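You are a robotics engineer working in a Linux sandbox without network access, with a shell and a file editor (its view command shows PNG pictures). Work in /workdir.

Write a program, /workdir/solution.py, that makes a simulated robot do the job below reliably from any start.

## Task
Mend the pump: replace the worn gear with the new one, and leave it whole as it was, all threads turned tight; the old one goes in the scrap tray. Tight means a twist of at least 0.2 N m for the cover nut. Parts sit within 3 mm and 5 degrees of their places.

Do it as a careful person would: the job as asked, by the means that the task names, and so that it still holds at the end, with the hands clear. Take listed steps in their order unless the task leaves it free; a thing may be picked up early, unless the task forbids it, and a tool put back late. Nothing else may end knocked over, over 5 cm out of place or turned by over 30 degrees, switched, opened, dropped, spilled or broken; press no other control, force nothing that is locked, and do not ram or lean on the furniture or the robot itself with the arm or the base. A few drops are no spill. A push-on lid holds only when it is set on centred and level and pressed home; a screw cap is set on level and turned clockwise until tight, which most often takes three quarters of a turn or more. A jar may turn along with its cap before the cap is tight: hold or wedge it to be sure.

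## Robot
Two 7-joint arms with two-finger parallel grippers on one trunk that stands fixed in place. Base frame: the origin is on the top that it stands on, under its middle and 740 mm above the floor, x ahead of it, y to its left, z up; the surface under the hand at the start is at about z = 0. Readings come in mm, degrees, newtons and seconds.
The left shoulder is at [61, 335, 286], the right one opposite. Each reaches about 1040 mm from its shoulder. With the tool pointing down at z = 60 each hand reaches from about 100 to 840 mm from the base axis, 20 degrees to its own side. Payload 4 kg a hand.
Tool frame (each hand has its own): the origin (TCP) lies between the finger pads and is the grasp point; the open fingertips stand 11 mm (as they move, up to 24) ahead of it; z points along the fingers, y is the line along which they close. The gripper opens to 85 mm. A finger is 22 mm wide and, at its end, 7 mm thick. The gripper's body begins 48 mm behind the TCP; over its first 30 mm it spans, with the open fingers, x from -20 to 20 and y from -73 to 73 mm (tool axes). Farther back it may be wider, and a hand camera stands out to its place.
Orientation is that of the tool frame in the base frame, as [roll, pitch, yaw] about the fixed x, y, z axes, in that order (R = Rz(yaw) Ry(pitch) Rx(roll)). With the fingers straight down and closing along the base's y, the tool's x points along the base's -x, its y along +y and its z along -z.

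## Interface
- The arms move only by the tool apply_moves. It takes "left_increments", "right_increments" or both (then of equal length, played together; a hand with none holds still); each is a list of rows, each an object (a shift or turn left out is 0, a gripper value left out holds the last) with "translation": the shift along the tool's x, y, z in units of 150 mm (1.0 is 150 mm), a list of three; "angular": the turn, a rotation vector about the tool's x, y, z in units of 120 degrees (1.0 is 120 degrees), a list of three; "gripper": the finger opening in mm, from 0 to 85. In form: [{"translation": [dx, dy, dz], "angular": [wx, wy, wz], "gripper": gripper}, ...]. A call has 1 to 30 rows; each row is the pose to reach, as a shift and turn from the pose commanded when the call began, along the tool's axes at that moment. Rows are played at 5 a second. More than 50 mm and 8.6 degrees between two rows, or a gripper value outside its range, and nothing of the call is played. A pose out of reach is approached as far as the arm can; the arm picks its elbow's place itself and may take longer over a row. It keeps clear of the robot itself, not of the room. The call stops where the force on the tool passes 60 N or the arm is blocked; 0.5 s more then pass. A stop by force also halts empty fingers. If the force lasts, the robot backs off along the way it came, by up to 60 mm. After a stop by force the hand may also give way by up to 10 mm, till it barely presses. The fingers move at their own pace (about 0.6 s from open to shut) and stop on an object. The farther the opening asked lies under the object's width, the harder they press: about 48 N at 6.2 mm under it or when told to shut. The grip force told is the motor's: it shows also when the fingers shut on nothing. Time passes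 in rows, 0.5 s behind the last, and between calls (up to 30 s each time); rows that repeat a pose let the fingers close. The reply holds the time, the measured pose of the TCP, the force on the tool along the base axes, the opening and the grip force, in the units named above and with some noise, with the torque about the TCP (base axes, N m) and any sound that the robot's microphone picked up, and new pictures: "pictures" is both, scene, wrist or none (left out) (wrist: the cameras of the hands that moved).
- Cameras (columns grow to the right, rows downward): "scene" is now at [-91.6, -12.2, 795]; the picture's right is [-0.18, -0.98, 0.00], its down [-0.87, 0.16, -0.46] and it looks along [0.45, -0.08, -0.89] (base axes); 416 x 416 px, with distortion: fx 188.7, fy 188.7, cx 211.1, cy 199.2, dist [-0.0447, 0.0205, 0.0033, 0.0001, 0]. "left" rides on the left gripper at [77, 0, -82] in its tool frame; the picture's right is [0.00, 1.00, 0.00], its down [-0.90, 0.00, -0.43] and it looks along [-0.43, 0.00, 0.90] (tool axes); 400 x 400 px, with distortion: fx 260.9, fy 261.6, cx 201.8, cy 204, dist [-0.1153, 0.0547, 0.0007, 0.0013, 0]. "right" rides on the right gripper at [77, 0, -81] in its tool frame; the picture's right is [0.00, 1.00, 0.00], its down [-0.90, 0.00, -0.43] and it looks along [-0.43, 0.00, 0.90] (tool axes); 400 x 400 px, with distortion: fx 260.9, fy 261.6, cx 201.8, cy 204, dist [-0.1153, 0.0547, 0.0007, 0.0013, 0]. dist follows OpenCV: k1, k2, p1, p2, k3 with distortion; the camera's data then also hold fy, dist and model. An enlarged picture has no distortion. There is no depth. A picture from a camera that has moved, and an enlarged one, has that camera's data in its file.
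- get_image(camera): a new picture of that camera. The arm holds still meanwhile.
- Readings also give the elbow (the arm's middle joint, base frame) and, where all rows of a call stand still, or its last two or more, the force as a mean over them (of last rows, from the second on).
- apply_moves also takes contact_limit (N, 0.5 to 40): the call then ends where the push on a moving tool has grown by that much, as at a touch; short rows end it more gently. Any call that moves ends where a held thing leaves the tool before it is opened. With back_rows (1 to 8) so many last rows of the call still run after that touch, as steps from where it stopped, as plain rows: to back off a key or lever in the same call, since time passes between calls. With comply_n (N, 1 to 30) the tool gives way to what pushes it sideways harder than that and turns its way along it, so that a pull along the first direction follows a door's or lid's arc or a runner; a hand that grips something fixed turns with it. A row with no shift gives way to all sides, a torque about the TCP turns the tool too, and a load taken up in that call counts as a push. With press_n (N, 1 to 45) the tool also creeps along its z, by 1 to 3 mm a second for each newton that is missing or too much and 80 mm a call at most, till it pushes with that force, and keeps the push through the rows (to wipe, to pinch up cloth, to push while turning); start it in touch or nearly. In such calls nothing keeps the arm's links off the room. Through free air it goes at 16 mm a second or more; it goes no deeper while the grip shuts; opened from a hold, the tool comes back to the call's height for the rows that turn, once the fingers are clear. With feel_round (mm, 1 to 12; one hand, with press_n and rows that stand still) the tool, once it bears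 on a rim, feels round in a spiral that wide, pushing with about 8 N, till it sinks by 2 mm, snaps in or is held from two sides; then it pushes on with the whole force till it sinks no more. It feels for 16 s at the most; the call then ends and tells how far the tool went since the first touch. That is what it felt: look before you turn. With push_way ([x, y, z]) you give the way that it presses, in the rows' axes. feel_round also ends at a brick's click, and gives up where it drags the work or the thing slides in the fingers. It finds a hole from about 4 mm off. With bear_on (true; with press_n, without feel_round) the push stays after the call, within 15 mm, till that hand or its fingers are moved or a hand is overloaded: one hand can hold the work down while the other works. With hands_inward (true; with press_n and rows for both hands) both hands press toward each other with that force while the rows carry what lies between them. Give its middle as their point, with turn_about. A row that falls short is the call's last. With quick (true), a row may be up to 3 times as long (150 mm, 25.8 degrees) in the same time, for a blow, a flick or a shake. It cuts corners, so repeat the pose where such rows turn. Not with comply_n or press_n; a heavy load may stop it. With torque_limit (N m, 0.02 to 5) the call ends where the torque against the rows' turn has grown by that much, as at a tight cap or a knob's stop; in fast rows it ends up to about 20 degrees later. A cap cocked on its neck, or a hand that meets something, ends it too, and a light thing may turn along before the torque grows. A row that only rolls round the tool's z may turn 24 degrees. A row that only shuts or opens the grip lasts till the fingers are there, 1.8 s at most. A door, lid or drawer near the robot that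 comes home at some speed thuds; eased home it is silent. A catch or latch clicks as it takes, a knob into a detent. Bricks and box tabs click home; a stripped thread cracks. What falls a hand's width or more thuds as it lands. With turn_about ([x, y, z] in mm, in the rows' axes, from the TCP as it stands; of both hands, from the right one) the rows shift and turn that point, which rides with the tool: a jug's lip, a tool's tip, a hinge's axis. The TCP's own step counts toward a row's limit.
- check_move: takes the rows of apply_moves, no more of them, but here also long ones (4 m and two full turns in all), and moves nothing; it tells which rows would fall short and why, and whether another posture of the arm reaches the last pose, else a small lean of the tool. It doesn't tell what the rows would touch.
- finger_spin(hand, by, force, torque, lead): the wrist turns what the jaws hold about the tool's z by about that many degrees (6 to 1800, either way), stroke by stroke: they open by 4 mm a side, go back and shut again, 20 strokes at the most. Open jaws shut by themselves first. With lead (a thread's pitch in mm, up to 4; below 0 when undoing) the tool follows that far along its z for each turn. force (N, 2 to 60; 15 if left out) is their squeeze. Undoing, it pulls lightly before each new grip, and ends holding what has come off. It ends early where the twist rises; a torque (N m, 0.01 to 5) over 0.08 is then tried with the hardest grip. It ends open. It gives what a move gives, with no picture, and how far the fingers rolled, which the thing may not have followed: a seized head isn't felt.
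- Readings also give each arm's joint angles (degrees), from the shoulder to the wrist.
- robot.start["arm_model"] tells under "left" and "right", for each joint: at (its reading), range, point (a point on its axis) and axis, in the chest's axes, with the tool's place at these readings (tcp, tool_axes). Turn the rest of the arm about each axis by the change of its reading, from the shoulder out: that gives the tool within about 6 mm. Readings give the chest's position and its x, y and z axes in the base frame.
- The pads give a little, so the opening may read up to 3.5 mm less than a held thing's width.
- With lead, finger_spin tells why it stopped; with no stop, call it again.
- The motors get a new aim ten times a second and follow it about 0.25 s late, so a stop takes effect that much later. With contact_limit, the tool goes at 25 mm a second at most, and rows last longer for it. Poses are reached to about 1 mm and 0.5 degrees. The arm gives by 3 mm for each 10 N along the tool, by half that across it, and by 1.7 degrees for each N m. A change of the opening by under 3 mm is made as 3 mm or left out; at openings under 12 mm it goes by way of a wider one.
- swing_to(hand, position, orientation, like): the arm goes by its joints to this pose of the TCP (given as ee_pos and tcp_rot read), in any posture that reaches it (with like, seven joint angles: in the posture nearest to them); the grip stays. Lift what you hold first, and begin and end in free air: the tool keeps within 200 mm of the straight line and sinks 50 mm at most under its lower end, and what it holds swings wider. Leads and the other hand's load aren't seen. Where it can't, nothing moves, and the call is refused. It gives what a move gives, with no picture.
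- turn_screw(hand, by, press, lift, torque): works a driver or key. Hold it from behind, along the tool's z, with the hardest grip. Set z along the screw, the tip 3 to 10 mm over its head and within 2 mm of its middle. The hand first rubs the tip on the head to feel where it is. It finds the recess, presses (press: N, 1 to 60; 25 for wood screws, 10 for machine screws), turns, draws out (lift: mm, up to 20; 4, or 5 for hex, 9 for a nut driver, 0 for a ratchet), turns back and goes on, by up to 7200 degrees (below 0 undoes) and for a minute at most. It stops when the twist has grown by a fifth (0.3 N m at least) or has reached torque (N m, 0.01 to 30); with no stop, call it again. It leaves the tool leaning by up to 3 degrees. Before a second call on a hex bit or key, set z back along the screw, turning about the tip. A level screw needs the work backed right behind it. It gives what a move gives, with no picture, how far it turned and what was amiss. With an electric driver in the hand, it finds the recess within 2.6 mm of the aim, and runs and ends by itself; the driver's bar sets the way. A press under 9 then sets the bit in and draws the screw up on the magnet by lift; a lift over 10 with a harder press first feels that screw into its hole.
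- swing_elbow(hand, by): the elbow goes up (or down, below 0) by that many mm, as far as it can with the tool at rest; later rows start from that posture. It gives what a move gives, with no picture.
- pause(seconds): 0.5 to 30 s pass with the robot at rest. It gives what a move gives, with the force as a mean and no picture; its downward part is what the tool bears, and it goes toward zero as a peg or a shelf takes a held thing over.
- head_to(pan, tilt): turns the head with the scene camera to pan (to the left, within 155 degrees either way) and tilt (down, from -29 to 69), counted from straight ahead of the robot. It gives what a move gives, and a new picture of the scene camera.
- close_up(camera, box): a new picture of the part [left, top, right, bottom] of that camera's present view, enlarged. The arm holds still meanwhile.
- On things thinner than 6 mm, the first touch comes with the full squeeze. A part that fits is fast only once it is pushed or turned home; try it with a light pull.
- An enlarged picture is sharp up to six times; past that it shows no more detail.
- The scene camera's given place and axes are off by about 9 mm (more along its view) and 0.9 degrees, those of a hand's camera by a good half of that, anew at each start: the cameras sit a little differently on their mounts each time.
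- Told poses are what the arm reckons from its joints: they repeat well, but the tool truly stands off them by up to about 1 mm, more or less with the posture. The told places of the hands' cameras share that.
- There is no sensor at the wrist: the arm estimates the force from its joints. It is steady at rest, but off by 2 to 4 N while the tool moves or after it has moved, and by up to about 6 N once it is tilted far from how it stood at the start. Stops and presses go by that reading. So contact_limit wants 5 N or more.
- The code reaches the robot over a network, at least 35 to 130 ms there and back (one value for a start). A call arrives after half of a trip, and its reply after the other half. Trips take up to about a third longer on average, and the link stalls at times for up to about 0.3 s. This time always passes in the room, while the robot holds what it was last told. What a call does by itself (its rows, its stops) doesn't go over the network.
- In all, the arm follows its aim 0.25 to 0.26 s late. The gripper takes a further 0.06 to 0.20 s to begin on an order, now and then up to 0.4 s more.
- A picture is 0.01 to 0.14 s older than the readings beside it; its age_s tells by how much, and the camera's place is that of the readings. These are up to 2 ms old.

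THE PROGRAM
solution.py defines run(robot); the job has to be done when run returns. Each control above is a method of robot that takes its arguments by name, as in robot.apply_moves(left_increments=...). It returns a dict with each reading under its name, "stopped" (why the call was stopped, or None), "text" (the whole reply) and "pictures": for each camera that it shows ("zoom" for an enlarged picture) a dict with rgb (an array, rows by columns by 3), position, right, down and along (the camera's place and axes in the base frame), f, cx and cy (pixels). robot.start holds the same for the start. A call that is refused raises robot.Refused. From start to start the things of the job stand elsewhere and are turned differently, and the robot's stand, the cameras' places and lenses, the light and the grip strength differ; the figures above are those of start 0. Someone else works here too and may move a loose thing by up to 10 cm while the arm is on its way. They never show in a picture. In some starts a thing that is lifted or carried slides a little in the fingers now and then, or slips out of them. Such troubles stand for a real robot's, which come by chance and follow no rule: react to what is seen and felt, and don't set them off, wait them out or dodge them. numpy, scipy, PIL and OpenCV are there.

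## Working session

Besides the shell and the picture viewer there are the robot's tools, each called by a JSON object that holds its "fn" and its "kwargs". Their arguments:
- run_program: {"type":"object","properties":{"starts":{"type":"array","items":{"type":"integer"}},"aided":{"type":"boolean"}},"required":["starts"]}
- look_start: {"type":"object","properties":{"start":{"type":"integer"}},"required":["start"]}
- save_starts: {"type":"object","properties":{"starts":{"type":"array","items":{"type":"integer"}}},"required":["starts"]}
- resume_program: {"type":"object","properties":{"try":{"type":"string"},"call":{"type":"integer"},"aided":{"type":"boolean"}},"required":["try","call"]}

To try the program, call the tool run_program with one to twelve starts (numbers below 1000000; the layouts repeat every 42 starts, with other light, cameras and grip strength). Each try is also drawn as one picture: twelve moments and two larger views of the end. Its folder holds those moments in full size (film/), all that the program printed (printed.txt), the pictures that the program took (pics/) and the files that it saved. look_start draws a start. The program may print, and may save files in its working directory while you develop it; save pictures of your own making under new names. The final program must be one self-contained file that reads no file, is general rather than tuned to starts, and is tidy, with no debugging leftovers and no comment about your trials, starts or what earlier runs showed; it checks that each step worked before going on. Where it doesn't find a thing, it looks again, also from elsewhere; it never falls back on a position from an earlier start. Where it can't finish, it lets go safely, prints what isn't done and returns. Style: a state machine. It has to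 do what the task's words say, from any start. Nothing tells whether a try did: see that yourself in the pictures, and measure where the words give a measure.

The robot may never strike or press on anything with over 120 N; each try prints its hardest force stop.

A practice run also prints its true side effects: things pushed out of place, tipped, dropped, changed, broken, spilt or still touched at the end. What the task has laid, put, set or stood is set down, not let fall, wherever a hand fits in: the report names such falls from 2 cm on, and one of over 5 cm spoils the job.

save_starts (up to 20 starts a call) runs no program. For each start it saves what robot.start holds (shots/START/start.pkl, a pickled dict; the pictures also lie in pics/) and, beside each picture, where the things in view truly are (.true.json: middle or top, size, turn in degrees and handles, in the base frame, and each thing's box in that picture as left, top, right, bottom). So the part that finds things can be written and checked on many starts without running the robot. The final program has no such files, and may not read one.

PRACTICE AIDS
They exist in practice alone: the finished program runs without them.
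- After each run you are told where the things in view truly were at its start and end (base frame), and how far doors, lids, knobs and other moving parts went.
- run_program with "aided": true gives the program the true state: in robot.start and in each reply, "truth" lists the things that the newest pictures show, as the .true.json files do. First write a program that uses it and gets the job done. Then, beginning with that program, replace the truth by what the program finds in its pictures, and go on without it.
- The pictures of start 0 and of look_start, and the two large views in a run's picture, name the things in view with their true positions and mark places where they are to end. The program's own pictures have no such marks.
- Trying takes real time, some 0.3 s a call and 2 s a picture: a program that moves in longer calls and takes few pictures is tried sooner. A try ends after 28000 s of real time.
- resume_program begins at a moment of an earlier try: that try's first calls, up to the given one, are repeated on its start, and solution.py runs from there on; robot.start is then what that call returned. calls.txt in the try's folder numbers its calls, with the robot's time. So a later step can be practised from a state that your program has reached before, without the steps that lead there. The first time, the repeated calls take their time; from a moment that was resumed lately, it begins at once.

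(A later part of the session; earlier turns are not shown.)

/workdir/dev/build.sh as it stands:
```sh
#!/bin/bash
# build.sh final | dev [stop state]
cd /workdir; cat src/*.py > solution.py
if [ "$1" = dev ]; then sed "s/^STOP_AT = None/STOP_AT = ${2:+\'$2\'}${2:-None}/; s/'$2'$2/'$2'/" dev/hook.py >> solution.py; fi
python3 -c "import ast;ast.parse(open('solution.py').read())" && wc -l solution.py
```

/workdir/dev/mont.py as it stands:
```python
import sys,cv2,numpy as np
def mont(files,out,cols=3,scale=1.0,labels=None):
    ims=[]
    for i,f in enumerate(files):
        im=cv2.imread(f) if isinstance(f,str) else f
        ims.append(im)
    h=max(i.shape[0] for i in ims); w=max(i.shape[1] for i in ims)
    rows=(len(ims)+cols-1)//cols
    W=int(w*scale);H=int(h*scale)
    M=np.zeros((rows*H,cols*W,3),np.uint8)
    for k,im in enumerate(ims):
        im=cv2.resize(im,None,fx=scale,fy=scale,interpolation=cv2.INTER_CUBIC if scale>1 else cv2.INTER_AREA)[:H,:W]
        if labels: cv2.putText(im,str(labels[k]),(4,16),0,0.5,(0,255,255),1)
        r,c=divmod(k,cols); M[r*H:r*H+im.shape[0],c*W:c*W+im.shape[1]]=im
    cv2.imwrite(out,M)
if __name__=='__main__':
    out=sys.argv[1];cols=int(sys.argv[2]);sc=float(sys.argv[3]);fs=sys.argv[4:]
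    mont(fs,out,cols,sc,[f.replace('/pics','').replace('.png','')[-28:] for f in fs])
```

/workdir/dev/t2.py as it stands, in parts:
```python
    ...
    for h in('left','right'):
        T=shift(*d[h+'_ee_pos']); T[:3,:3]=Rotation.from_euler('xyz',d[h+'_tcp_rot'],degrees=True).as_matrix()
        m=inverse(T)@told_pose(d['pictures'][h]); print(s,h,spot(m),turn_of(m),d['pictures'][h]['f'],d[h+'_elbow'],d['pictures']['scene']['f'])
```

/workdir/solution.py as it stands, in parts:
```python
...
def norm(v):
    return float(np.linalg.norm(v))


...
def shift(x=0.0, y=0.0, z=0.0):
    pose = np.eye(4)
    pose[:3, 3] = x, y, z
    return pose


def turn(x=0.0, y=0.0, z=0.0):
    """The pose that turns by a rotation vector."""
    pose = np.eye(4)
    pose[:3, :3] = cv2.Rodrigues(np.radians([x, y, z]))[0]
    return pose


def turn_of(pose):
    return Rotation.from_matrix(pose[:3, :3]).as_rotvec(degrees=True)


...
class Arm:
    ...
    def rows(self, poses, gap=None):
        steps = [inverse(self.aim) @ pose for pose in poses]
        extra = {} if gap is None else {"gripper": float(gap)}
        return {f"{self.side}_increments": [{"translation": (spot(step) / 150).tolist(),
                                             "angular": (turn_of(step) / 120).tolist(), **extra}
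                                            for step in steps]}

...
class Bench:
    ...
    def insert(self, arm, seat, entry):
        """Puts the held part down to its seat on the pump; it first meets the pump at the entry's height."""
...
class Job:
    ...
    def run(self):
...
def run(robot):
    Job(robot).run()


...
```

```bash
cd /workdir && cat src/g_cell.py
```

```text
# ---------------------------------------------------------------------------
# The bench: what is known of it, and the skills of looking, taking and putting
# ---------------------------------------------------------------------------

REST_RADIUS, REST_HEIGHT, ELBOW_ROOM = 300.0, 400.0, 260.0
COARSE_REACHES, FINE_REACHES = (6, 4, 3, 2, 1.3, 0.9, 0.6), (3, 2, 1.3, 0.9, 0.6)
GOOD_FIT, TOUCH, PUSH = 0.55, 7.0, 12.0
OVER_PUMP = 104.0


def distance_to_segment(point, a, b):
    point, a, b = point[:2], a[:2], b[:2]
    return norm(a + (b - a) * np.clip((point - a) @ (b - a) / ((b - a) @ (b - a)), 0, 1) - point)


class Bench:
    def __init__(self, robot):
        self.link = Link(robot)
        self.arms = [Arm(self.link, "left"), Arm(self.link, "right")]
        self.scene = Camera(self.link)
        self.cameras = {arm: Camera(self.link, arm) for arm in self.arms}
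        self.worker, self.pump, self.leaflet = self.arms[1], None, None
        self.nuts = [Part(COVER_NUT), Part(COVER_NUT)]
        self.cover, self.tray = Part(PUMP_COVER), Part(SCRAP_TRAY)
        self.new_gear, self.worn_gear, self.drive_gear = Part(NEW_GEAR), Part(WORN_GEAR), Part(DRIVE_GEAR)
        self.parts = [*self.nuts, self.cover, self.tray, self.new_gear, self.worn_gear, self.drive_gear]
        self.posts = [Solid.prism(circle(48, *arm.shoulder[:2], 8), 0, 340) for arm in self.arms]
        self.posts.append(Solid.prism(circle(45, corners=8), 0, 400))

    # What stands where

    def other(self, arm):
        return self.arms[1 - self.arms.index(arm)]

    def holder(self, part):
        return next((arm for arm in self.arms if arm.held is part), None)

    def part_solids(self, *without):
        return [solid for part in self.parts if part.pose is not None and part not in without
                for solid in part.kind.body.solids_at(part.pose)]

    def leaflet_solids(self):
        if self.leaflet is None:
            return []
        return [solid for ahead in (0, -30) for solid in LEAFLET.solids_at(self.leaflet @ shift(y=ahead))]

    def solids(self, *without):
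        pump = [] if self.pump is None else PUMP.solids_at(self.pump)
        return pump + self.posts + self.leaflet_solids() + self.part_solids(*without)

    def obstacles(self, *without):
        return self.solids(*without, *(arm.held for arm in self.arms))

    # Moving

    def rise(self, arm, height):
        top = raised(arm.aim, height)
        if top[2, 3] > arm.aim[2, 3]:
            arm.play(line(arm.aim, top))

    def rest(self, arm, clear=lambda pose: True):
        """Puts the hand high before its shoulder, swung outward only as far as it must be."""
        poses = [arm.from_polar(REST_RADIUS, arm.outward * azimuth, REST_HEIGHT, np.clip(arm.twist(), -90, 90))
                 for azimuth in range(-10, 91, 10)]
        goal = next((pose for pose in poses if clear(pose)), poses[-1])
        route = arm.route(goal, arm.gap, self.obstacles())
        arm.travel(route or line(arm.aim, raised(arm.aim, REST_HEIGHT)) + arm.arc(raised(arm.aim, REST_HEIGHT), goal))

    def make_room(self, arm, target):
        """Takes the other hand out of this arm's way to a pose."""
        ends = [spot(target), place(target, [0, 0, -WRIST_BEHIND_TOOL])]

        def clear(pose):
            return pose[2, 3] > REST_HEIGHT - 30 and all(
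                distance_to_segment(spot(pose), arm.shoulder, end) > ELBOW_ROOM for end in ends)

        if not clear(self.other(arm).aim):
            self.rest(self.other(arm), clear)

    def begin(self, moves, *touched):
        """Goes to the hover pose of the cheapest move that can be made, and gives it; or None."""
        around, beside, refusals = self.obstacles(), self.obstacles(*touched), 0
        for move in sorted(moves, key=lambda move: move.cost):
            arm, last_leg = move.arm, line(move.hover, move.touch, 12.0)
            if not (arm.in_reach(move.hover) and arm.in_reach(move.touch)
                    and all(arm.is_clear(pose, move.gap, beside, 1.0) for pose in last_leg[::-1])
                    and arm.is_clear(move.hover, move.gap, around, 8.0)):
                continue
            route = arm.route(move.hover, move.gap, around)
            if route is None:
                continue
            self.make_room(arm, move.touch)
            if arm.can_follow(route + [move.hover, move.touch]):
                arm.travel(route, None if arm.held else move.gap)
                return move
            refusals += 1
            if refusals > 30:
                break
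        return None

    def back_off(self, arm, distance=HOVER):
        arm.slide(arm.aim @ shift(z=-distance))

    # Looking

    def look_moves(self, arm, point, radius, distance, unlike=(), twists=range(-150, 151, 30)):
        """Poses from which the hand's camera has a ball round the point in view."""
        mount, room = self.cameras[arm].mount, float(np.clip(0.66 - radius / distance, 0.05, 0.42))
        azimuth, hiding = bearing(point - arm.shoulder), self.posts + self.leaflet_solids()
        hiding += [] if self.pump is None or self.over_pump(point) else PUMP.solids_at(self.pump)
        rays = [(0, -room), (room, -0.8 * room), (-room, -0.8 * room)] + [(0, 0.0)] * (radius < 50 and not arm.held)
        moves = []
        for twist, lean, (x, y) in itertools.product(twists, (0, 15, -15, 30, -30, -45), rays):
            facing = turn(z=azimuth) @ turn(y=lean) @ turn(z=twist) @ FINGERS_DOWN
            ray = (facing @ mount)[:3, :3] @ [x, y, 1] / norm([x, y, 1])
            eye, slant = point - distance * ray, angle_between(-ray, UP)
            if (slant < 55 and all(angle_between(ray, point - view.eye) > 30 for view in unlike)
                    and not any(solid.hides(point[None], eye, skin=-8.0)[0] for solid in hiding)):
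                tool = shift(*(eye - place(facing, spot(mount)))) @ facing
                cost = arm.effort(tool) + 0.6 * slant + 60 * (arm is not self.worker)
                moves.append(Move(cost, arm, tool, tool, 85))
        return moves

    def look_at(self, point, radius, unlike=(), arms=None):
        """Brings a hand's camera over a point; gives the camera and its view."""
        arms = arms or [arm for arm in self.arms if not self.other(arm).held]
        for distance in (170 + 1.1 * radius, 260 + 1.1 * radius):
            move = self.begin([move for arm in arms for move in self.look_moves(arm, point, radius, distance, unlike)])
            if move:
                camera = self.cameras[move.arm]
                if not camera.calibrated:
                    self.calibrate(move.arm)
                    return self.look_at(point, radius, unlike, [move.arm])
                return camera, camera.shoot()
        raise Setback("no hand can look at the place")

    def over_pump(self, point):
        x, y, _ = place(inverse(self.pump), point)
        return PLATE[0, 0] - 12 < x < PLATE[2, 0] + 12 and PLATE[0, 1] - 12 < y < PLATE[2, 1] + 12

    def calibrate(self, arm):
        """Finds how the hand's camera sits on its mount, and the pump's pose, from views all round it."""
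        camera, middle = self.cameras[arm], place(self.pump, [0, -10, 25])
        camera.calibrated, views, poses = True, [], []
        shape, on_pump = Shape(1).add(PUMP, np.eye(4)), [part for part in self.parts if self.is_seated(part)]
        for part in on_pump:
            shape.add(part.kind.shape, inverse(self.pump) @ part.pose)
        sense = -1 if arm.twist() > 0 else 1
        for twist, distance in ((-120, 270), (0, 230), (120, 270)):
            twists = sense * twist + np.array([0, -25, 25])
            if not self.begin(self.look_moves(arm, middle, 105, distance, views[-1:], twists)
                              + self.look_moves(arm, middle, 105, distance + 70, views[-1:], twists)):
                continue
            view = camera.close_up(camera.shoot(), middle, 135)
            yaws = yaw_of(self.pump) + np.arange(-6, 7, 2)
            pose, _ = find_standing(shape, view, spot(self.pump), yaws, 42, 3)
            if pose is not None:
                pose, share = fit_pose(shape, [view], pose, [3, 3, 5, 1, 1, 1], COARSE_REACHES)
                if share > GOOD_FIT:
                    views.append(view)
                    poses.append(pose)
        if len(views) < 2:
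            camera.calibrated = arm is not self.worker
            raise Setback("the pump is not to be seen well from two sides")
        numbers = mounting(shape, views, poses)
        camera.correction = nudge(numbers[:6])
        if arm is self.worker:
            self.move_pump(flat_pose(*numbers[6:]))

    def move_pump(self, pose):
        """Takes a better pose for the pump, and for the parts that sit on it."""
        for part in self.parts:
            if self.is_seated(part):
                part.pose = pose @ inverse(self.pump) @ part.pose
        self.pump = pose

    def is_seated(self, part):
        return (part.sure and not self.holder(part) and self.over_pump(part.middle)
                and part.pose[2, 3] > 20 and tilt_of(part.pose) < 5)

    def refit_pump(self, view):
        pose, share = fit_pose(PUMP, [view], self.pump, on_table(2, 1), FINE_REACHES, self.part_solids())
        if share > GOOD_FIT:
            self.move_pump(pose)

    def best_fit(self, part, views, seeds, spread, reaches):
        """The best pose refined from the seeds, with its merit from 0 to 1."""
        kind, others = part.kind, self.solids(part)
        spins = (0, 12, -12) if kind.symmetry == TOOTH_ANGLE else (0,)
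        fits = [fit_pose(kind.shape, views, seed @ turn(z=spin), spread, reaches, others)
                for seed in seeds for spin in spins]
        return max(((pose, share * coloured(kind, views, pose, others)) for pose, share in fits),
                   key=lambda fit: fit[1], default=(None, 0.0))

    def check(self, arm, part):
        """Looks whether a thing is where it is thought to be, and corrects its pose."""
        camera = self.cameras[arm]
        view = camera.shoot()
        if self.over_pump(part.middle):
            self.refit_pump(view)
        view = camera.close_up(view, part.middle, 1.35 * part.kind.radius)
        pose, merit = self.best_fit(part, [view], [part.pose], [3, 3, 0.5, 1, 1, 6], COARSE_REACHES[1:])
        part.sure = merit > GOOD_FIT
        if part.sure:
            part.pose = pose
        return part.sure

    def check_hold(self, arm):
        """Measures how the held thing sits in the fingers."""
        camera, part = self.cameras[arm], arm.held
        view = camera.shoot()
        self.refit_pump(view)
        view = camera.close_up(view, part.middle, part.kind.radius + 12)
        pose, merit = self.best_fit(part, [view], [part.pose], [1.5, 1.5, 1, 2, 2, 4], FINE_REACHES)
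        if merit < GOOD_FIT + 0.15:
            slid = [arm.pose @ shift(x, 0, z) @ turn(y=pitch) @ arm.hold
                    for x, z, pitch in itertools.product((-4, 0, 4), (0, 5, 10), (-8, 0, 8))]
            pose, merit = max((pose, merit), self.best_fit(part, [view], slid, [3, 3, 3, 5, 5, 6], FINE_REACHES),
                              key=lambda fit: fit[1])
        if merit < GOOD_FIT - 0.1:
            raise Setback(f"the {part.kind.name} is not seen well in the fingers")
        part.pose, arm.hold = pose, inverse(arm.pose) @ pose

    # Finding

    def scene_views(self):
        """Enlarged pictures of the bench, with the head turned this way and that."""
        for pan in (0, 50, -50):
            self.link.call("head_to", pan=pan, tilt=62)
            view = self.scene.shoot()
            for point in ([230, 190, 0], [230, -190, 0], [620, -190, 0], [620, 190, 0], [200, -520, 0], [200, 520, 0]):
                point = np.array(point, float)
                if view.lens.shows(view.project(point)):
                    yield self.scene.close_up(view, point, 300)

    def search_views(self, part):
        """Views in which a thing may be, the likeliest first."""
        def hand_view(point, radius):
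            try:
                yield self.look_at(np.array([*point[:2], 15.0]), radius)[1]
            except Setback:
                return

        if part.pose is not None:
            yield from hand_view(part.middle, 70)
        for arm in self.arms:
            self.rest(arm)
        yield from itertools.islice(self.scene_views(), 6)
        for point in (spot(self.pump), *(arm.shoulder * [1, k, 0] + [x, 0, 0] for arm in self.arms
                                         for x, k in ((110, 0.55), (200, 1.0), (420, 0.5)))):
            yield from hand_view(point, 170)
        yield from self.scene_views()

    def sightings(self, part, view):
        """Points at which the thing seems to be in a view."""
        kind = part.kind
        if kind is PUMP_COVER:
            middle = view.on_level(view.lens.size * [0.5, 0.4], 0)
            reach = min(0.5 * view.lens.size[0] / view.pixels_per_mm(middle), 260)
            poses = [flat_pose(*middle[:2], yaw) for yaw in range(0, 180, 6)]
            found = sweep(COVER, view, poses, reach, max(4.0, reach / 40))
            points = [spot(pose) + 10 * UP for score, pose in found if score > 0.2 and not self.over_pump(spot(pose))]
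            return points + [place(self.pump, [0, 0, 60])] * bool(view.sees(spot(self.pump)[None], [])[0])
        return [point for point, _, _ in self.blobs_of(part, view)]

    def blobs_of(self, part, view):
        least, most = (1500, 40000) if part.kind is SCRAP_TRAY else (130, 3200)
        alike = [solid for other in self.parts if other is not part and other.sure and other.kind.tint is part.kind.tint
                 for solid in other.kind.body.solids_at(other.pose)]
        printed = [] if self.leaflet is None else LEAFLET.solids_at(self.leaflet)
        return blobs(view, part.kind.tint, 15, least, most, alike + printed)

    def measure(self, part, point):
        """Finds a thing's pose near a point from two sides; tells whether it is there."""
        kind, views, masks = part.kind, [], []
        for _ in range(2):
            camera, view = self.look_at(point, kind.radius + 25, views)
            aim = point
            if kind.tint:
                aim = min(self.sightings(part, view), default=None,
                          key=lambda seen: norm(view.project(seen) - view.project(point)))
                if aim is None:
                    return False
            views.append(camera.close_up(view, aim, 1.4 * kind.radius + 10))
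            if kind.waist:
                near = min(self.blobs_of(part, views[-1]), key=lambda blob: norm(blob[0] - aim), default=None)
                if near is None:
                    return False
                masks.append(near[2])
            point = aim
        spread = [4, 4, 3, 10, 10, 10]
        if kind.waist:
            seeds = lying_poses(kind.body, views, masks)
        else:
            levels = (0, HOUSING_TOP, STUD_TOP - 6) if kind is PUMP_COVER and self.over_pump(point) else (0,)
            seeds = [pose for z in levels for _, pose in sweep(
                kind.shape, views[0], [flat_pose(*point[:2], yaw, z) for yaw in range(0, 180, 4)], 45, 3)]
            spread = spread if len(levels) > 1 else on_table(5, 5)
        pose, merit = self.best_fit(part, views, seeds, spread, COARSE_REACHES)
        if merit < GOOD_FIT:
            return False
        if tilt_of(pose) < 6 and abs(pose[2, 3]) < 3:
            pose = self.best_fit(part, views, [flat_pose(*pose[:2, 3], yaw_of(pose))], on_table(2, 4), FINE_REACHES)[0]
        part.seen_at(pose)
        return True

    def locate(self, part):
        """Makes sure where a thing is, searching wider and wider."""
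        if part.sure:
            return
        tried, expected = [], spot(self.pump) if part.pose is None else part.middle
        for view in self.search_views(part):
            for point in sorted(self.sightings(part, view), key=lambda point: norm(point - expected))[:3]:
                if sum(norm(point - other) < 30 for other in tried) < 2:
                    tried.append(point)
                    try:
                        if self.measure(part, point):
                            return
                    except Setback:
                        continue
        raise Setback(f"the {part.kind.name} is not to be found")

    def free_spot(self, part, arms):
        """A bare place on the table near the pump that these arms can reach from above."""
        x, y = part.kind.room
        room, obstacles = Solid.prism(rectangle(-x, x, -y, y), 0, 100), self.obstacles(part)

        def cost(pose):
            radii = [norm((spot(pose) - arm.shoulder)[:2]) for arm in arms]
            return (norm(spot(pose) - spot(self.pump)) + 0.5 * norm(spot(pose) - part.middle)
                    + sum(2 * max(0.0, 320 - radius, radius - 600) for radius in radii))

        def usable(pose):
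            hands = [pose @ shift(z=35) @ turn(z=yaw) @ FINGERS_DOWN for yaw in (0, 180)]
            return all(room.moved(pose).clears(other, 0) for other in obstacles) and all(
                any(arm.in_reach(hand) and arm.is_clear(hand, 60, obstacles, 8.0) for hand in hands) for arm in arms)

        spots = filter(usable, sorted((self.pump @ shift(*point) for point in grid(330, 330, 15)), key=cost))
        spots, corners = list(itertools.islice(spots, 150)), grid(x, y, 4)
        for _ in range(8):
            if not spots:
                break
            _, view = self.look_at(spot(spots[0]), np.hypot(x, y) + 10)
            solids = self.solids()
            for k, pose in enumerate(list(spots)):
                points = place(pose, corners)
                seen = view.sees(points, solids)
                if seen.mean() > (0.6 if k == 0 else 0.9):
                    if clutter(view, points[seen]) < 1:
                        return pose
                elif k > 0:
                    continue
                spots = [other for other in spots if other is not pose]
        raise Setback(f"there is no free place for the {part.kind.name}")

    # Taking and putting

    def take(self, part, moves):
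        """Takes a thing by the best of these grasps and lifts it; gives the arm, or None if none will do."""
        move = self.begin(moves, part)
        if move is None:
            return None
        arm, before = move.arm, part.pose
        if not self.cameras[arm].calibrated:
            self.calibrate(arm)
            return self.take(part, moves)
        if not self.check(arm, part):
            raise Setback(f"the {part.kind.name} is no longer where it was")
        waist = [0, 0, move.grip.height]
        touch = shift(*(place(part.pose, waist) - place(before, waist))) @ move.touch
        part.sure = False
        arm.slide(touch @ shift(z=-45))
        if arm.feel_to(touch, PUSH) > 3.5:
            raise Setback(f"the fingers met something on the way to the {part.kind.name}")
        arm.take_hold(part, move.grip.width)
        self.lift(arm)
        return arm

    def lift(self, arm):
        """Draws the held thing up, gently for as long as it may still be caught."""
        seated = self.over_pump(arm.held.middle)
        if seated and arm.feel_to(shift(z=32) @ arm.aim, 25) > 4:
            raise Setback(f"the {arm.held.kind.name} does not come off")
        arm.slide(shift(z=max(5.0, (OVER_PUMP if seated else 55) - arm.held.pose[2, 3])) @ arm.aim)

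    def carry_over(self, arm, tools, point, level, height):
        """Carries the held thing over a point, turned as the best of these (cost, tool) pairs turns it."""
        kind, moves = arm.held.kind, []
        for cost, tool in tools:
            pose = standing_on(level, kind, tool @ arm.hold)
            touch = shift(*(point - kind.body.corners_at(pose).mean(0))[:2]) @ pose @ inverse(arm.hold)
            moves.append(Move(cost + arm.effort(touch), arm, shift(z=height) @ touch, touch, arm.held_width + 18))
        return self.begin(moves)

    def lower(self, move):
        """Lowers the held thing till it bears, lets go and backs off."""
        arm, part, below = move.arm, move.arm.held, shift(z=-8) @ move.touch
        arm.slide(shift(z=25) @ move.touch)
        if arm.feel_to(below, TOUCH) > 12 and arm.feel_to(below, PUSH) > 24:
            raise Setback(f"the {part.kind.name} met something on its way down")
        arm.let_go(move.gap)
        part.pose, part.sure = move.touch @ arm.hold, False
        self.back_off(arm)

    def set_down(self, arm, pose):
        """Sets the held thing on a free spot, as upright as the grasp allows."""
        part, tools = arm.held, []
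        for tilt, tool in rests_in_reach(part.kind, arm.hold, arm.held_width):
            square = yaw_of(pose) - yaw_of(tool @ arm.hold)
            yaws = square + np.arange(0, 360, 180 if part.kind is PUMP_COVER else 20)
            tools += [(3 * tilt, turn(z=yaw) @ tool) for yaw in yaws]
        move = self.carry_over(arm, tools, spot(pose), 0, 55)
        if move is None:
            raise Setback(f"the {part.kind.name} cannot be brought to the free place")
        self.lower(move)
        if tilt_of(part.pose) < 5:
            self.check(arm, part)

    def grasps(self, arm, part, to_right=True):
        heading = yaw_of(self.pump) if self.is_seated(part) else None
        straight = [move for move in straight_grasps(arm, part, heading) if arm.in_reach(move.touch)]
        waist = [] if self.is_seated(part) else waist_grasps(arm, part, to_right)
        for move in waist:
            move.cost += 100
        return straight + waist

    def set_aside(self, part, receiver):
        """Brings a thing to a free spot that the receiving arm reaches."""
        arm = self.holder(part)
        if arm:
            return self.set_down(arm, self.free_spot(part, {arm, receiver}))
        self.locate(part)
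        for arm in (self.worker, self.other(self.worker)):
            if self.grasps(arm, part):
                pose = self.free_spot(part, {arm, receiver})
                if self.take(part, self.grasps(arm, part)):
                    return self.set_down(arm, pose)
        part.sure = False
        raise Setback(f"no hand can take the {part.kind.name}")

    def put_in_tray(self, arm):
        """Sets the held thing into the tray; tells whether this arm gets there."""
        for _ in range(3):
            self.locate(self.tray)
            way = spot(self.tray.pose) - arm.shoulder
            tools = [(0, turn(z=bearing(way)) @ turn(y=lean) @ turn(z=twist) @ FINGERS_DOWN)
                     for lean in range(-40, 41, 8) for twist in range(-150, 151, 30)]
            move = self.carry_over(arm, tools, spot(self.tray.pose), TRAY_FLOOR, 42)
            if move is None:
                return False
            before = spot(self.tray.pose)
            if self.check(arm, self.tray) and norm(spot(self.tray.pose) - before) < 8:
                self.lower(move)
                return True
        raise Setback("the tray does not stay where it is seen")

    def tray_holds_something(self):
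        camera, view = self.look_at(self.tray.middle, self.tray.kind.radius)
        if not self.check(camera.arm, self.tray):
            raise Setback("the tray is no longer where it was")
        floor = place(self.tray.pose, grid(*np.subtract(TRAY_INSIDE, 6), 2) + (TRAY_FLOOR + 3) * UP)
        floor = floor[view.sees(floor, TRAY.solids_at(self.tray.pose))]
        return 4 * (1 - sample(scarlet(view), view.project(floor))).sum() > 250

    # Fitting

    def sits_at(self, part, seat, height_play=2.5):
        x, y, z = spot(inverse(self.pump @ seat) @ part.pose)
        return part.sure and np.hypot(x, y) < 2.5 and -2.5 < z < height_play and tilt_of(part.pose) < 5

    def recheck(self, part):
        camera, _ = self.look_at(part.middle, part.kind.radius + 25)
        return self.check(camera.arm, part)

    def insert(self, arm, seat, entry):
        """Puts the held part down to its seat on the pump; it first meets the pump at the entry's height."""
        part, along = arm.held, yaw_of(self.pump)

        def tools():
            return [self.pump @ seat @ turn(z=spin) @ inverse(arm.hold)
                    for spin in np.arange(0, 360, part.kind.symmetry)]

        def above(tool, height):
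            return shift(z=height - seat[2, 3]) @ tool

        if not self.begin([Move(arm.effort(tool) + 3 * abs(wrap(yaw_of(tool) - along, 180)), arm,
                                above(tool, OVER_PUMP), tool, part.kind.straight.opening) for tool in tools()]):
            raise Setback(f"the {part.kind.name} cannot be brought over the pump")
        for _ in range(3):
            self.check_hold(arm)
            tool = min(tools(), key=lambda tool: norm(turn_of(inverse(arm.aim) @ tool)))
            arm.travel(line(arm.aim, above(tool, OVER_PUMP - 8)) + line(above(tool, OVER_PUMP - 8), above(tool, entry + 6)))
            if self.push_home(arm, tool):
                arm.let_go(part.kind.straight.opening)
                part.pose = tool @ arm.hold
                self.back_off(arm)
                part.sure = self.check(arm, part) and self.sits_at(part, seat)
                return
            self.lift(arm)
        raise Setback(f"the {part.kind.name} does not go home")

    def push_home(self, arm, tool):
        def home():
            return arm.pose[2, 3] < tool[2, 3] + 3.5

        def down():
            return (-arm.aim[2, :3]).tolist()

        arm.feel_to(shift(z=-7) @ tool, PUSH)
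        if not home():
            arm.play([arm.aim] * 2, press_n=10, feel_round=3, push_way=down())
        if not home() and arm.held.kind.symmetry == TOOTH_ANGLE:
            part = arm.held.pose
            rocking = [part @ turn(z=angle) @ inverse(part) @ arm.aim for angle in
                       (3, 6, 9, 12, 15, 10, 5, 0, -3, -6, -9, -12, -15, -10, -5, 0)]
            arm.play(rocking, press_n=6, push_way=down())
        return home()
```

```bash
cd /workdir && cat src/h_job.py dev/hook.py dev/lib.py
```

```text
# ---------------------------------------------------------------------------
# The job
# ---------------------------------------------------------------------------

class State(enum.Enum):
    SURVEY = "finding the pump"
    MEASURE_PUMP = "measuring the pump"
    FIND_NEW_GEAR = "finding the new gear"
    UNDO_NUT = "undoing the cover nuts"
    PARK_NUT = "laying the cover nuts aside"
    PARK_COVER = "taking the cover off"
    LOOK_INSIDE = "finding the worn gear"
    SCRAP_WORN_GEAR = "putting the worn gear into the scrap tray"
    FIT_NEW_GEAR = "putting the new gear in"
    FIT_COVER = "putting the cover on"
    START_NUT = "putting the cover nuts on"
    TIGHTEN_NUT = "tightening the cover nuts"
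    INSPECT = "looking the pump over"
    DONE = "done"


MOST_VISITS = 12
TURNING_GRIP = Grip(38, 26.5, 42)
TIGHT_TORQUES = (0.45, 0.45, 0.38, 0.32)


class Job:
    """A state machine. Each state looks whether its aim is met, and else does one step toward it."""

    def __init__(self, robot):
        self.bench = Bench(robot)
        self.stud, self.pocket, self.scrapping_arm = 0, 0, None

    def run(self):
        state, visits = State.SURVEY, collections.Counter()
        while state is not State.DONE:
            visits[state, self.stud] += 1
            if visits[state, self.stud] > MOST_VISITS:
                return self.give_up(state)
            try:
                state = getattr(self, state.name.lower())()
            except Setback as setback:
                print(f"Setback while {state.value}: {setback}.")
                self.recover()
        print("The pump is mended.")

    def give_up(self, state):
        self.recover()
        with contextlib.suppress(Setback):
            for arm in self.bench.arms:
                self.bench.rise(arm, REST_HEIGHT)
        states = list(State)
        print("Not done:", "; ".join(left.value for left in states[states.index(state):-1]) + ".")

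    def recover(self):
        """Empties the hands without letting anything fall, and lifts them clear."""
        bench = self.bench
        for arm in bench.arms:
            with contextlib.suppress(Setback):
                bench.link.call("pause", seconds=0.5)
                arm.aim = arm.pose
                arm.mind_load(None)
                if arm.held:
                    bench.lift(arm)
                    bench.set_aside(arm.held, arm)
            with contextlib.suppress(Setback):
                if arm.held:
                    arm.held.sure = False
                    arm.feel_to(shift(z=-arm.held.pose[2, 3] - 10) @ arm.aim, PUSH)
            with contextlib.suppress(Setback):
                if arm.held or arm.reading("finger_force") > 5:
                    arm.let_go(min(85.0, max(arm.gap + 16, 30.0)))
                bench.rise(arm, 170)

    # Seats

    @property
    def nut(self):
        return self.bench.nuts[self.stud]

    def nut_seat(self, height=NUT_SEAT):
        return shift(STUDS[self.stud], 0, height)

    def nut_is_on_stud(self):
        return self.bench.sits_at(self.nut, self.nut_seat(), THREAD_START - NUT_SEAT + 2.5)

    def is_aside(self, part):
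        return not self.bench.over_pump(part.middle)

    # Getting to know the bench

    def survey(self):
        bench = self.bench
        for arm in bench.arms:
            bench.rise(arm, REST_HEIGHT - 30)
        for arm in sorted(bench.arms, key=lambda arm: arm.outward * arm.aim[1, 3]):
            bench.rest(arm)
        bench.link.call("head_to", pan=0, tilt=62)
        bench.leaflet = find_leaflet(bench.scene.close_up(bench.scene.shoot(), np.array([480.0, 0, 100]), 520))
        for view in bench.scene_views():
            if bench.pump is None:
                bench.pump = find_pump(view, bench.leaflet_solids())
            if bench.tray.pose is None:
                bench.tray.pose = next((flat_pose(*point[:2], 0) for point in bench.sightings(bench.tray, view)), None)
            if bench.pump is not None and bench.tray.pose is not None:
                break
        if bench.pump is None:
            raise Setback("the pump is not in view")
        bench.cover.seen_at(bench.pump @ shift(z=HOUSING_TOP))
        for nut, x in zip(bench.nuts, STUDS):
            nut.seen_at(bench.pump @ shift(x, 0, NUT_SEAT))
        bench.worker = self.scrapping_arm = min(bench.arms, key=self.awkwardness)
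        return State.MEASURE_PUMP

    def awkwardness(self, arm):
        def radius(part):
            return norm((spot(part.pose) - arm.shoulder)[:2])

        tray = self.bench.tray
        return (sum(max(0.0, 300 - radius(nut), radius(nut) - 620) for nut in self.bench.nuts)
                + (0.0 if tray.pose is None else 0.1 * radius(tray)))

    def measure_pump(self):
        self.bench.calibrate(self.bench.worker)
        return State.FIND_NEW_GEAR

    def find_new_gear(self):
        self.bench.locate(self.bench.new_gear)
        return State.UNDO_NUT

    # Opening the pump

    def come_to_nut(self, sense):
        """Brings the open fingers round the nut, wound up for a stroke; gives the stroke's angle."""
        bench, arm = self.bench, self.bench.worker
        for half in (150, 125, 100, 70):
            tool = self.turning_pose(-sense * half)
            if bench.begin([grasp(arm, tool, TURNING_GRIP)], self.nut):
                break
        else:
            raise Setback("the nut is out of reach")
        if not (bench.check(arm, self.nut) and self.nut_is_on_stud()):
            self.nut.sure = False
            raise Setback("the nut is not seen on its stud")
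        tool = self.turning_pose(-sense * half)
        arm.slide(shift(z=25) @ tool)
        if arm.feel_to(tool, PUSH) > 3:
            raise Setback("the fingers met something at the nut")
        ends = [half + end for end in (150, 125, 100, 70) if arm.can_follow(arm.rolled(sense * (half + end)))]
        return half, max(ends, default=half)

    def turning_pose(self, twist):
        """The hand on the stud's axis at the nut's height."""
        height = np.clip(self.nut.pose[2, 3], NUT_SEAT, THREAD_START) + TURNING_GRIP.height
        point = spot(self.bench.pump @ self.nut_seat(height))
        return shift(*point) @ turn(z=bearing(point - self.bench.worker.shoulder) + twist) @ FINGERS_DOWN

    def stroke(self, angle, **limits):
        """Grips the nut and turns it; tells why the turn ended early, or None."""
        arm = self.bench.worker
        arm.grip(TURNING_GRIP.width)
        before = arm.twist()
        why = arm.play(arm.rolled(angle, angle / 360 * THREAD_PITCH), **limits)
        self.nut.pose = shift(z=(arm.twist() - before) / 360 * THREAD_PITCH) @ self.nut.pose
        return why

    def wind_back(self, twist):
        arm = self.bench.worker
        arm.play([arm.aim, *arm.rolled(twist - arm.twist()), self.turning_pose(twist)], TURNING_GRIP.opening)

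    def undo_nut(self):
        bench, arm = self.bench, self.bench.worker
        bench.locate(self.nut)
        if not self.nut_is_on_stud():
            return State.PARK_NUT
        half, angle = self.come_to_nut(1)
        for _ in range(int(12 * 360 / angle)):
            self.stroke(angle)
            if self.nut.pose[2, 3] > THREAD_START - 0.5 and self.nut_is_free():
                break
            self.wind_back(-half)
        else:
            raise Setback("the nut does not come free")
        self.nut.pose = bench.pump @ self.nut_seat(THREAD_START)
        arm.let_go(TURNING_GRIP.opening)
        arm.slide(shift(z=THREAD_START + COVER_NUT.straight.height + 2 - arm.aim[2, 3]) @ arm.aim)
        self.nut.sure = False
        arm.take_hold(self.nut, COVER_NUT.straight.width)
        bench.lift(arm)
        return State.PARK_NUT

    def nut_is_free(self):
        """Pulls lightly: a nut that is off its thread rises with the hand."""
        arm = self.bench.worker
        aim, height, force = arm.aim, arm.pose[2, 3], arm.reading("contact_force")[2]
        arm.play([shift(z=2.5) @ aim, shift(z=5) @ aim, shift(z=5) @ aim])
        free = arm.pose[2, 3] > height + 3.2 and arm.reading("contact_force")[2] > force - 7
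        arm.play([shift(z=2.5) @ aim, aim])
        return free

    def park_nut(self):
        bench = self.bench
        if not bench.holder(self.nut):
            bench.locate(self.nut)
            if self.nut_is_on_stud():
                return State.UNDO_NUT
            if self.is_aside(self.nut):
                self.stud = 1 - self.stud
                return State.UNDO_NUT if self.stud else State.PARK_COVER
        bench.set_aside(self.nut, bench.worker)
        return State.PARK_NUT

    def park_cover(self):
        bench = self.bench
        bench.locate(bench.cover)
        if self.is_aside(bench.cover):
            return State.LOOK_INSIDE
        bench.set_aside(bench.cover, bench.worker)
        return State.PARK_COVER

    def look_inside(self):
        bench = self.bench
        middle = place(bench.pump, [0, 0, HOUSING_TOP])
        camera, view = bench.look_at(middle, 60)
        view = camera.close_up(view, middle, 50)
        rustiness = [sample(rust(view), view.project(place(bench.pump, at_height(circle(9, x), HOUSING_TOP)))).mean()
                     for x in POCKETS]
        if abs(rustiness[0] - rustiness[1]) < 0.2:
            raise Setback("neither gear looks worn")
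        self.pocket = int(np.argmax(rustiness))
        bench.worn_gear.seen_at(bench.pump @ flat_pose(POCKETS[self.pocket], 0, TOOTH_ANGLE / 2, GEAR_SEAT))
        bench.drive_gear.seen_at(bench.pump @ shift(POCKETS[1 - self.pocket], 0, GEAR_SEAT))
        return State.SCRAP_WORN_GEAR

    # Changing the gear

    def scrap_worn_gear(self):
        bench, gear = self.bench, self.bench.worn_gear
        bench.locate(bench.tray)
        if norm((gear.middle - bench.tray.middle)[:2]) < 200 and bench.tray_holds_something():
            gear.pose = None
            return State.FIT_NEW_GEAR
        bench.locate(gear)
        arm = bench.take(gear, bench.grasps(self.scrapping_arm, gear, to_right=False))
        if arm and not bench.put_in_tray(arm):
            self.scrapping_arm = bench.other(arm)
        if not arm or arm.held:
            bench.set_aside(gear, self.scrapping_arm)
        return State.SCRAP_WORN_GEAR

    def fit(self, part, seat, entry):
        """Puts a part on its seat if it can be taken squarely, and else stands it up within reach."""
        bench = self.bench
        heading = yaw_of(bench.pump) if bench.over_pump(part.middle) else None
        if bench.take(part, straight_grasps(bench.worker, part, heading)):
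            bench.insert(bench.worker, seat, entry)
        else:
            bench.set_aside(part, bench.worker)

    def fit_new_gear(self):
        bench, gear = self.bench, self.bench.new_gear
        bench.locate(gear)
        if bench.sits_at(gear, shift(POCKETS[self.pocket], 0, GEAR_SEAT)):
            return State.FIT_COVER
        bench.recheck(bench.drive_gear)
        meshing = TOOTH_ANGLE / 2 - yaw_of(inverse(bench.pump) @ bench.drive_gear.pose)
        self.fit(gear, flat_pose(POCKETS[self.pocket], 0, meshing, GEAR_SEAT), HOUSING_TOP)
        return State.FIT_NEW_GEAR

    # Closing the pump

    def fit_cover(self):
        bench, seat = self.bench, shift(z=HOUSING_TOP)
        bench.locate(bench.cover)
        if bench.sits_at(bench.cover, seat):
            return State.START_NUT
        self.fit(bench.cover, seat, STUD_TOP)
        return State.FIT_COVER

    def start_nut(self):
        self.bench.locate(self.nut)
        if self.nut_is_on_stud():
            return State.TIGHTEN_NUT
        self.fit(self.nut, self.nut_seat(THREAD_START), STUD_TOP)
        return State.START_NUT

    def tighten_nut(self):
        bench, arm = self.bench, self.bench.worker
        bench.locate(self.nut)
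        if not self.nut_is_on_stud():
            return State.START_NUT
        half, angle = self.come_to_nut(-1)
        torques = iter(TIGHT_TORQUES)
        for _ in range(int(12 * 360 / angle)):
            overdue = self.nut.pose[2, 3] < NUT_SEAT - 1
            if self.stroke(-angle, torque_limit=0.4) or overdue:
                if self.nut_is_tight(next(torques, TIGHT_TORQUES[-1]) if overdue else TIGHT_TORQUES[0]):
                    break
            self.wind_back(half)
        else:
            raise Setback("the nut does not get tight")
        arm.set_gap(TURNING_GRIP.opening)
        bench.back_off(arm)
        self.nut.pose = bench.pump @ self.nut_seat()
        if not (bench.check(arm, self.nut) and bench.sits_at(self.nut, self.nut_seat())):
            self.nut.sure = False
            raise Setback("the nut is tight but not down on the cover")
        self.stud = 1 - self.stud
        return State.START_NUT if self.stud else State.INSPECT

    def nut_is_tight(self, torque):
        """Tight means that the twist rises to the torque twice running."""
        arm = self.bench.worker
        for _ in range(2):
            reply = self.bench.link.call("finger_spin", hand=arm.side, by=90, force=25, torque=torque, lead=THREAD_PITCH)
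            arm.aim = arm.pose
            if "torque" not in (reply["stopped"] or ""):
                return False
        return True

    def inspect(self):
        bench = self.bench
        if not (bench.recheck(bench.cover) and bench.sits_at(bench.cover, shift(z=HOUSING_TOP))):
            raise Setback("the cover is not seen on its seat")
        for arm in bench.arms:
            bench.rise(arm, REST_HEIGHT - 100)
        return State.DONE


def run(robot):
    Job(robot).run()


# ======================= DEV ONLY =======================
import pickle as _pk, time as _tm, traceback as _tb
np.set_printoptions(precision=1, suppress=True, linewidth=200)
_LOG = []; _S = {}
def _clock(): return _S['link'].readings.get('clock', 0) if 'link' in _S else 0
def _say(*a): print('[%4.0f]' % _clock(), *a)
def _fmt(p): return 'None' if p is None else '%s y%.1f t%.1f' % (spot(p), yaw_of(p), tilt_of(p))
_NAMES = {'cover': 'pump cover'}
def _truth(part):
    T = [t for t in _S.get('truth', []) if t['name'] == _NAMES.get(part.kind.name, part.kind.name) and 'centre' in t]
    if not T or part.pose is None: return ''
    c = place(part.pose, [0, 0, {'cover': 11, 'cover nut': 13.5, 'scrap tray': 15}.get(part.kind.name, 21.5)])
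    t = min(T, key=lambda t: norm(c - t['centre']))
    return 'err %s dyaw %.1f ttilt %s' % (c - t['centre'], wrap(yaw_of(part.pose) - t['yaw'], part.kind.symmetry), t.get('tilt'))
def _wrap(cls, name, after):
    f = getattr(cls, name)
    def g(*a, **k):
        r = f(*a, **k); after(r, *a, **k); return r
    setattr(cls, name, g)
def _call(r, link, name, **k):
    _S['link'] = link
    if 'truth' in r: _S['truth'] = r['truth']
    if name == 'check_move':
        for key in r:
            if 'fall short' in key: _S['short'] = _S.get('short', 0) + 1; _S['short'] % 5 == 1 and _say('   check_move:', str(r[key])[:150])
    elif r.get('stopped') and 'force on the tool changed' not in r['stopped'] or 'heard' in r['text'] or 'feel_round' in k or name == 'finger_spin':
        _say('   ', name, [x for x in k if 'incr' not in x], [l[:170] for l in r['text'].split('\n') if not l.startswith(('chest', 'head', 'left_', 'right_', 'left joints', 'right joints', 'truth', 'clock'))])
_wrap(Link, 'call', _call)
def _view(v, cam, pic):
    v.idx = len(_LOG); a = cam.arm
    b = _S['job'].bench
    _LOG.append(dict(cam=cam.name, pic={**pic, 'rgb': cv2.imencode('.png', pic['rgb'])[1]}, told=v.told, corr=cam.correction, tc=v.table_colour, tool=a and a.pose, gap=a and a.gap, truth=_S.get('truth'), clock=_clock(),
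                     pump=b.pump, leaflet=b.leaflet, parts=[(p.pose, p.sure) for p in b.parts], held=a and a.held and b.parts.index(a.held)))
_wrap(Camera, 'view_of', _view)
def _bf(r, b, part, views, seeds, *a):
    _S['merit'] = r[1]; _S['views'] = [v.idx for v in views]; _S.setdefault('fits', []).append((b.parts.index(part), _S['views'], seeds, a, r))
_wrap(Bench, 'best_fit', _bf)
_wrap(Bench, 'check', lambda r, b, arm, p: _say('  check', p.kind.name, _S['views'], '%.2f' % _S['merit'], _fmt(p.pose), _truth(p)))
_wrap(Bench, 'check_hold', lambda r, b, arm: _say('  hold', arm.held.kind.name, _S['views'], '%.2f' % _S['merit'], spot(arm.hold), 'tilt %.1f' % lean_of(arm.hold), _truth(arm.held)))
_wrap(Bench, 'measure', lambda r, b, p, pt: _say('  measure', p.kind.name, pt, r, _S.get('views'), '%.2f' % _S.get('merit', 0), _fmt(p.pose), _truth(p)))
_wrap(Bench, 'calibrate', lambda r, b, arm: _say('  calibrate', arm.side, spot(b.cameras[arm].correction), turn_of(b.cameras[arm].correction).round(2).tolist(), 'pump', _fmt(b.pump)))
_wrap(Bench, 'free_spot', lambda r, b, p, arms: _say('  spot', p.kind.name, spot(r)[:2], 'view', len(_LOG) - 1))
_wrap(Bench, 'take', lambda r, b, p, m: _say('  take', p.kind.name, r and (r.side, 'lean %.0f gap %.1f' % (lean_of(r.aim), r.gap)), len(m)))
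_wrap(Bench, 'lower', lambda r, b, m: _say('  lowered', 'lean %.0f' % lean_of(m.touch), 'short', _S['short_by']))
_wrap(Bench, 'push_home', lambda r, b, arm, tool: _say('  push_home', r, spot(arm.pose) - spot(tool), _truth(arm.held)))
_wrap(Arm, 'feel_to', lambda r, *a: _S.__setitem__('short_by', round(r, 1)))
_wrap(Job, 'nut_is_free', lambda r, j: _say('  free?', r, _truth(j.nut)))
_wrap(Job, 'survey', lambda r, j: _say('  survey pump', _fmt(j.bench.pump), 'leaflet', _fmt(j.bench.leaflet), 'tray', _fmt(j.bench.tray.pose), j.bench.worker.side))
def _announce(name):
    f = getattr(Job, name)
    def g(j):
        if _S.get('state') != (name, j.stud): _S['state'] = (name, j.stud); _say(name.upper(), j.stud)
        if name == STOP_AT: raise KeyboardInterrupt
        return f(j)
    setattr(Job, name, g)
STOP_AT = None
for _st in list(State)[:-1]: _announce(_st.name.lower())
def run(robot):
    j = _S['job'] = Job(robot)
    try: j.run()
    except KeyboardInterrupt: pass
    except Exception: print(_tb.format_exc()[-900:])
    _pk.dump(dict(views=_LOG, fits=_S.get('fits')), open('log.pkl', 'wb'))
    _say('cpu %.0f s, %d pictures' % (_tm.process_time(), len(_LOG)))
    print('\n' * 60)
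import glob,pickle,sys,json
sys.path.insert(0,'/workdir/dev')
from mont import mont
for f in sorted(glob.glob('/workdir/src/*.py')):
    exec(compile(open(f).read(),f,'exec'))
np.set_printoptions(precision=2,suppress=True,linewidth=170)
def draw(view,shape,pose,scale=2,img=None,col=(0,255,0),others=(),gain=1.0):
    if img is None: img=cv2.resize(np.clip(view.rgb[...,::-1]*gain,0,255).astype(np.uint8),None,fx=scale,fy=scale,interpolation=cv2.INTER_CUBIC)
    p,t=shape.seen_edges(pose,view.eye,[*view.hand,*others])
    for u in (view.project(place(pose,p))+0.5)*scale-0.5:
        if abs(u).max()<5000: cv2.circle(img,tuple(int(v) for v in np.round(u*16)),14,col,-1,cv2.LINE_AA,4)
    return img
def rectify(view,pose,x0,x1,y0,y1,z,res):
    xs=np.arange(x0,x1,res); ys=np.arange(y1,y0,-res); X,Y=np.meshgrid(xs,ys)
    P=place(pose,np.dstack([X,Y,np.full_like(X,z,dtype=float)]))
    return sample(np.ascontiguousarray(view.rgb[...,::-1]),view.project(P))
def tool_of(l):
    T=np.eye(4); T[:3,3]=l[2][0]; T[:3,:3]=l[2][1]; return T
def fit_dims(items,start,spread,reaches):
    """items: list of (view, f) with f(numbers)->(shape,pose)"""
    start=np.array(start,float); spread=np.array(spread,float); n=start.copy()
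    for reach in reaches:
        S=[];M=[];W=[]
        for view,f in items:
            s,pose=f(n); pts,tan=s.seen_edges(pose,view.eye,view.hand)
            px,ac=view.crossings(place(pose,pts),tan@pose[:3,:3].T); ins=view.lens.shows(px,4)
            ppm=view.pixels_per_mm(place(pose,pts).mean(0)); rp=max(2.0,reach*ppm)
            miss,st=view.nearest_edges(px,ac,rp); cols=[]
            for e in np.eye(len(n)):
                for h in(1e-4,-1e-4,1e-6):
                    s2,p2=f(n+h*e)
                    if s2 is s: q=pts
                    else: q=s2.seen_edges(p2,view.eye,view.hand)[0] if (len(s2.points)!=len(s.points) or not np.array_equal(s2.points,s.points) or str(s2.barrels)!=str(s.barrels)) else pts
                    if len(q)==len(pts): break
                cols.append(((view.project(place(p2,q))-px)*ac).sum(1)/h if len(q)==len(pts) else 0*miss)
            S.append(np.stack(cols,1)/rp);M.append(miss/rp);W.append(st*ins)
        S,M,W=map(np.concatenate,(S,M,W)); step=np.zeros(len(n))
        for w in(1,.5,.25,.25):
            t=W/(1+((M-S@step)/w)**2)**2
            H=(S.T*t)@S+np.diag(spread**-2.); step=np.linalg.solve(H,(S.T*t)@M+(start-n)/spread**2)
        n+=step
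    return n

def mkview(pic,corr=None,tc=None,hand=()):
    return View(pic,told_pose(pic),np.eye(4) if corr is None else corr,table_colour_in(pic['rgb']) if tc is None else tc,hand)
def truth_of(s):
    th={}
    for c in ['scene','left','right']:
        for t in json.load(open(f'/workdir/shots/{s}/pics/000_{c}.true.json'))['things']:
            if 'centre' in t: th[t['name']]=t
    return th
```

```bash
cd /workdir && cat > dev/fake.py <<'EOF'
import pickle,sys,time
sys.path.insert(0,'/workdir')
import solution as S
import numpy as np
from scipy.spatial.transform import Rotation
import cv2
class Fake:
    class Refused(Exception): pass
    def __init__(s,n):
        s.start=pickle.load(open(f'/workdir/shots/{n}/start.pkl','rb')); s.r=dict(s.start)
    def rep(s,**k):
        d={a:b for a,b in s.r.items() if a!='pictures'}; d.update(stopped=None,text='',pictures={}); d.update(k); return d
    def apply_moves(s,**k):
        for side in('left','right'):
            rows=k.get(side+'_increments')
            if rows:
                P=S.shift(*s.r[side+'_ee_pos']); P[:3,:3]=Rotation.from_euler('xyz',s.r[side+'_tcp_rot'],degrees=True).as_matrix()
                prev=np.eye(4)
                for r in rows:
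                    st=S.shift(*(np.array(r['translation'])*150))@S.turn(*(np.array(r['angular'])*120))
                    d=np.linalg.inv(prev)@st; assert S.norm(d[:3,3])<=50 and (S.norm(S.turn_of(d))<=8.6 or S.norm(S.turn_of(d)[:2])<.01),(d,); prev=st
                    if 'gripper' in r: s.r[side+'_finger_gap']=r['gripper']
                P=P@st; s.r[side+'_ee_pos']=P[:3,3].tolist(); s.r[side+'_tcp_rot']=Rotation.from_matrix(P[:3,:3]).as_euler('xyz',degrees=True).tolist()
                s.r['clock']+=len(rows)/5+.5
                print(side,len(rows),np.round(P[:3,3]),np.round(s.r[side+'_tcp_rot']))
        return s.rep()
    def check_move(s,**k): return s.rep()
    def head_to(s,**k): return s.rep()
    def pause(s,**k): return s.rep()
    def get_image(s,camera): return s.rep(pictures={camera:s.start['pictures'][camera]})
    def close_up(s,camera,box):
        p=dict(s.start['pictures'][camera]); l,t,r,b=box; n=p['rgb'].shape[0]; k=n/(r-l)
        p['rgb']=cv2.resize(p['rgb'][t:b,l:r],(n,n),interpolation=cv2.INTER_CUBIC); p['f']*=k; p['fy']*=k; p['cx']=(p['cx']-l+.5)*k-.5; p['cy']=(p['cy']-t+.5)*k-.5
        return s.rep(pictures={'zoom':p})
import os; os.chdir('/tmp')
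S.run(Fake(int(sys.argv[1])))
EOF
dev/build.sh dev undo_nut && timeout 500 python3 dev/fake.py 0 2>&1 | grep -v '^$' | head -60
```

```text
1999 solution.py
[   0] SURVEY 0
left 3 [430. 440. 370.] [180.   0. 180.]
right 1 [373. -41. 370.] [180.  -0. 180.]
right 11 [ 355. -278.  400.] [180.   0. 100.]
left 14 [355. 278. 400.] [180.   0.  80.]
[   8]   survey pump [216.5  96.2  -0. ] y-91.3 t0.0 leaflet [598.8 -33.8  -0. ] y-98.5 t0.0 tray [ 201.4 -236.5    0. ] y0.0 t0.0 right
[   8] MEASURE_PUMP 0
left 2 [360. 330. 400.] [180.   0.  90.]
right 14 [246.  87. 282.] [180.   0. 166.]
right 10 [210.  63. 241.] [180.   0.  96.]
right 17 [170. 113. 282.] [180.   0. -24.]
Setback while measuring the pump: the pump is not to be seen well from two sides.
right 23 [246.  87. 282.] [180.   0. 166.]
right 10 [210.  63. 241.] [180.   0.  96.]
right 17 [170. 113. 282.] [180.   0. -24.]
Setback while measuring the pump: the pump is not to be seen well from two sides.
right 23 [246.  87. 282.] [180.   0. 166.]
right 10 [210.  63. 241.] [180.   0.  96.]
right 17 [170. 113. 282.] [180.   0. -24.]
Setback while measuring the pump: the pump is not to be seen well from two sides.
right 23 [246.  87. 282.] [180.   0. 166.]
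right 10 [210.  63. 241.] [180.   0.  96.]
right 17 [170. 113. 282.] [180.   0. -24.]
Setback while measuring the pump: the pump is not to be seen well from two sides.
right 23 [246.  87. 282.] [180.   0. 166.]
right 10 [210.  63. 241.] [180.   0.  96.]
right 17 [170. 113. 282.] [180.   0. -24.]
Setback while measuring the pump: the pump is not to be seen well from two sides.
right 23 [246.  87. 282.] [180.   0. 166.]
right 10 [210.  63. 241.] [180.   0.  96.]
right 17 [170. 113. 282.] [180.   0. -24.]
Setback while measuring the pump: the pump is not to be seen well from two sides.
right 23 [246.  87. 282.] [180.   0. 166.]
right 10 [210.  63. 241.] [180.   0.  96.]
right 17 [170. 113. 282.] [180.   0. -24.]
Setback while measuring the pump: the pump is not to be seen well from two sides.
right 23 [246.  87. 282.] [180.   0. 166.]
right 10 [210.  63. 241.] [180.   0.  96.]
right 17 [170. 113. 282.] [180.   0. -24.]
Setback while measuring the pump: the pump is not to be seen well from two sides.
right 23 [246.  87. 282.] [180.   0. 166.]
right 10 [210.  63. 241.] [180.   0.  96.]
right 17 [170. 113. 282.] [180.   0. -24.]
Setback while measuring the pump: the pump is not to be seen well from two sides.
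right 23 [246.  87. 282.] [180.   0. 166.]
right 10 [210.  63. 241.] [180.   0.  96.]
right 17 [170. 113. 282.] [180.   0. -24.]
Setback while measuring the pump: the pump is not to be seen well from two sides.
right 23 [246.  87. 282.] [180.   0. 166.]
right 10 [210.  63. 241.] [180.   0.  96.]
right 17 [170. 113. 282.] [180.   0. -24.]
Setback while measuring the pump: the pump is not to be seen well from two sides.
right 23 [246.  87. 282.] [180.   0. 166.]
right 10 [210.  63. 241.] [180.   0.  96.]
right 17 [170. 113. 282.] [180.   0. -24.]
Setback while measuring the pump: the pump is not to be seen well from two sides.
right 4 [170. 113. 400.] [180.   0. -24.]
Not done: measuring the pump; finding the new gear; undoing the cover nuts; laying the cover nuts aside; taking the cover off; finding the worn gear; putting the worn gear into the scrap tray; putting the new gear in; putting the cover on; putting the cover nuts on; tightening the cover nuts; looking the pump over.
[ 146] cpu 20 s, 77 pictures
```

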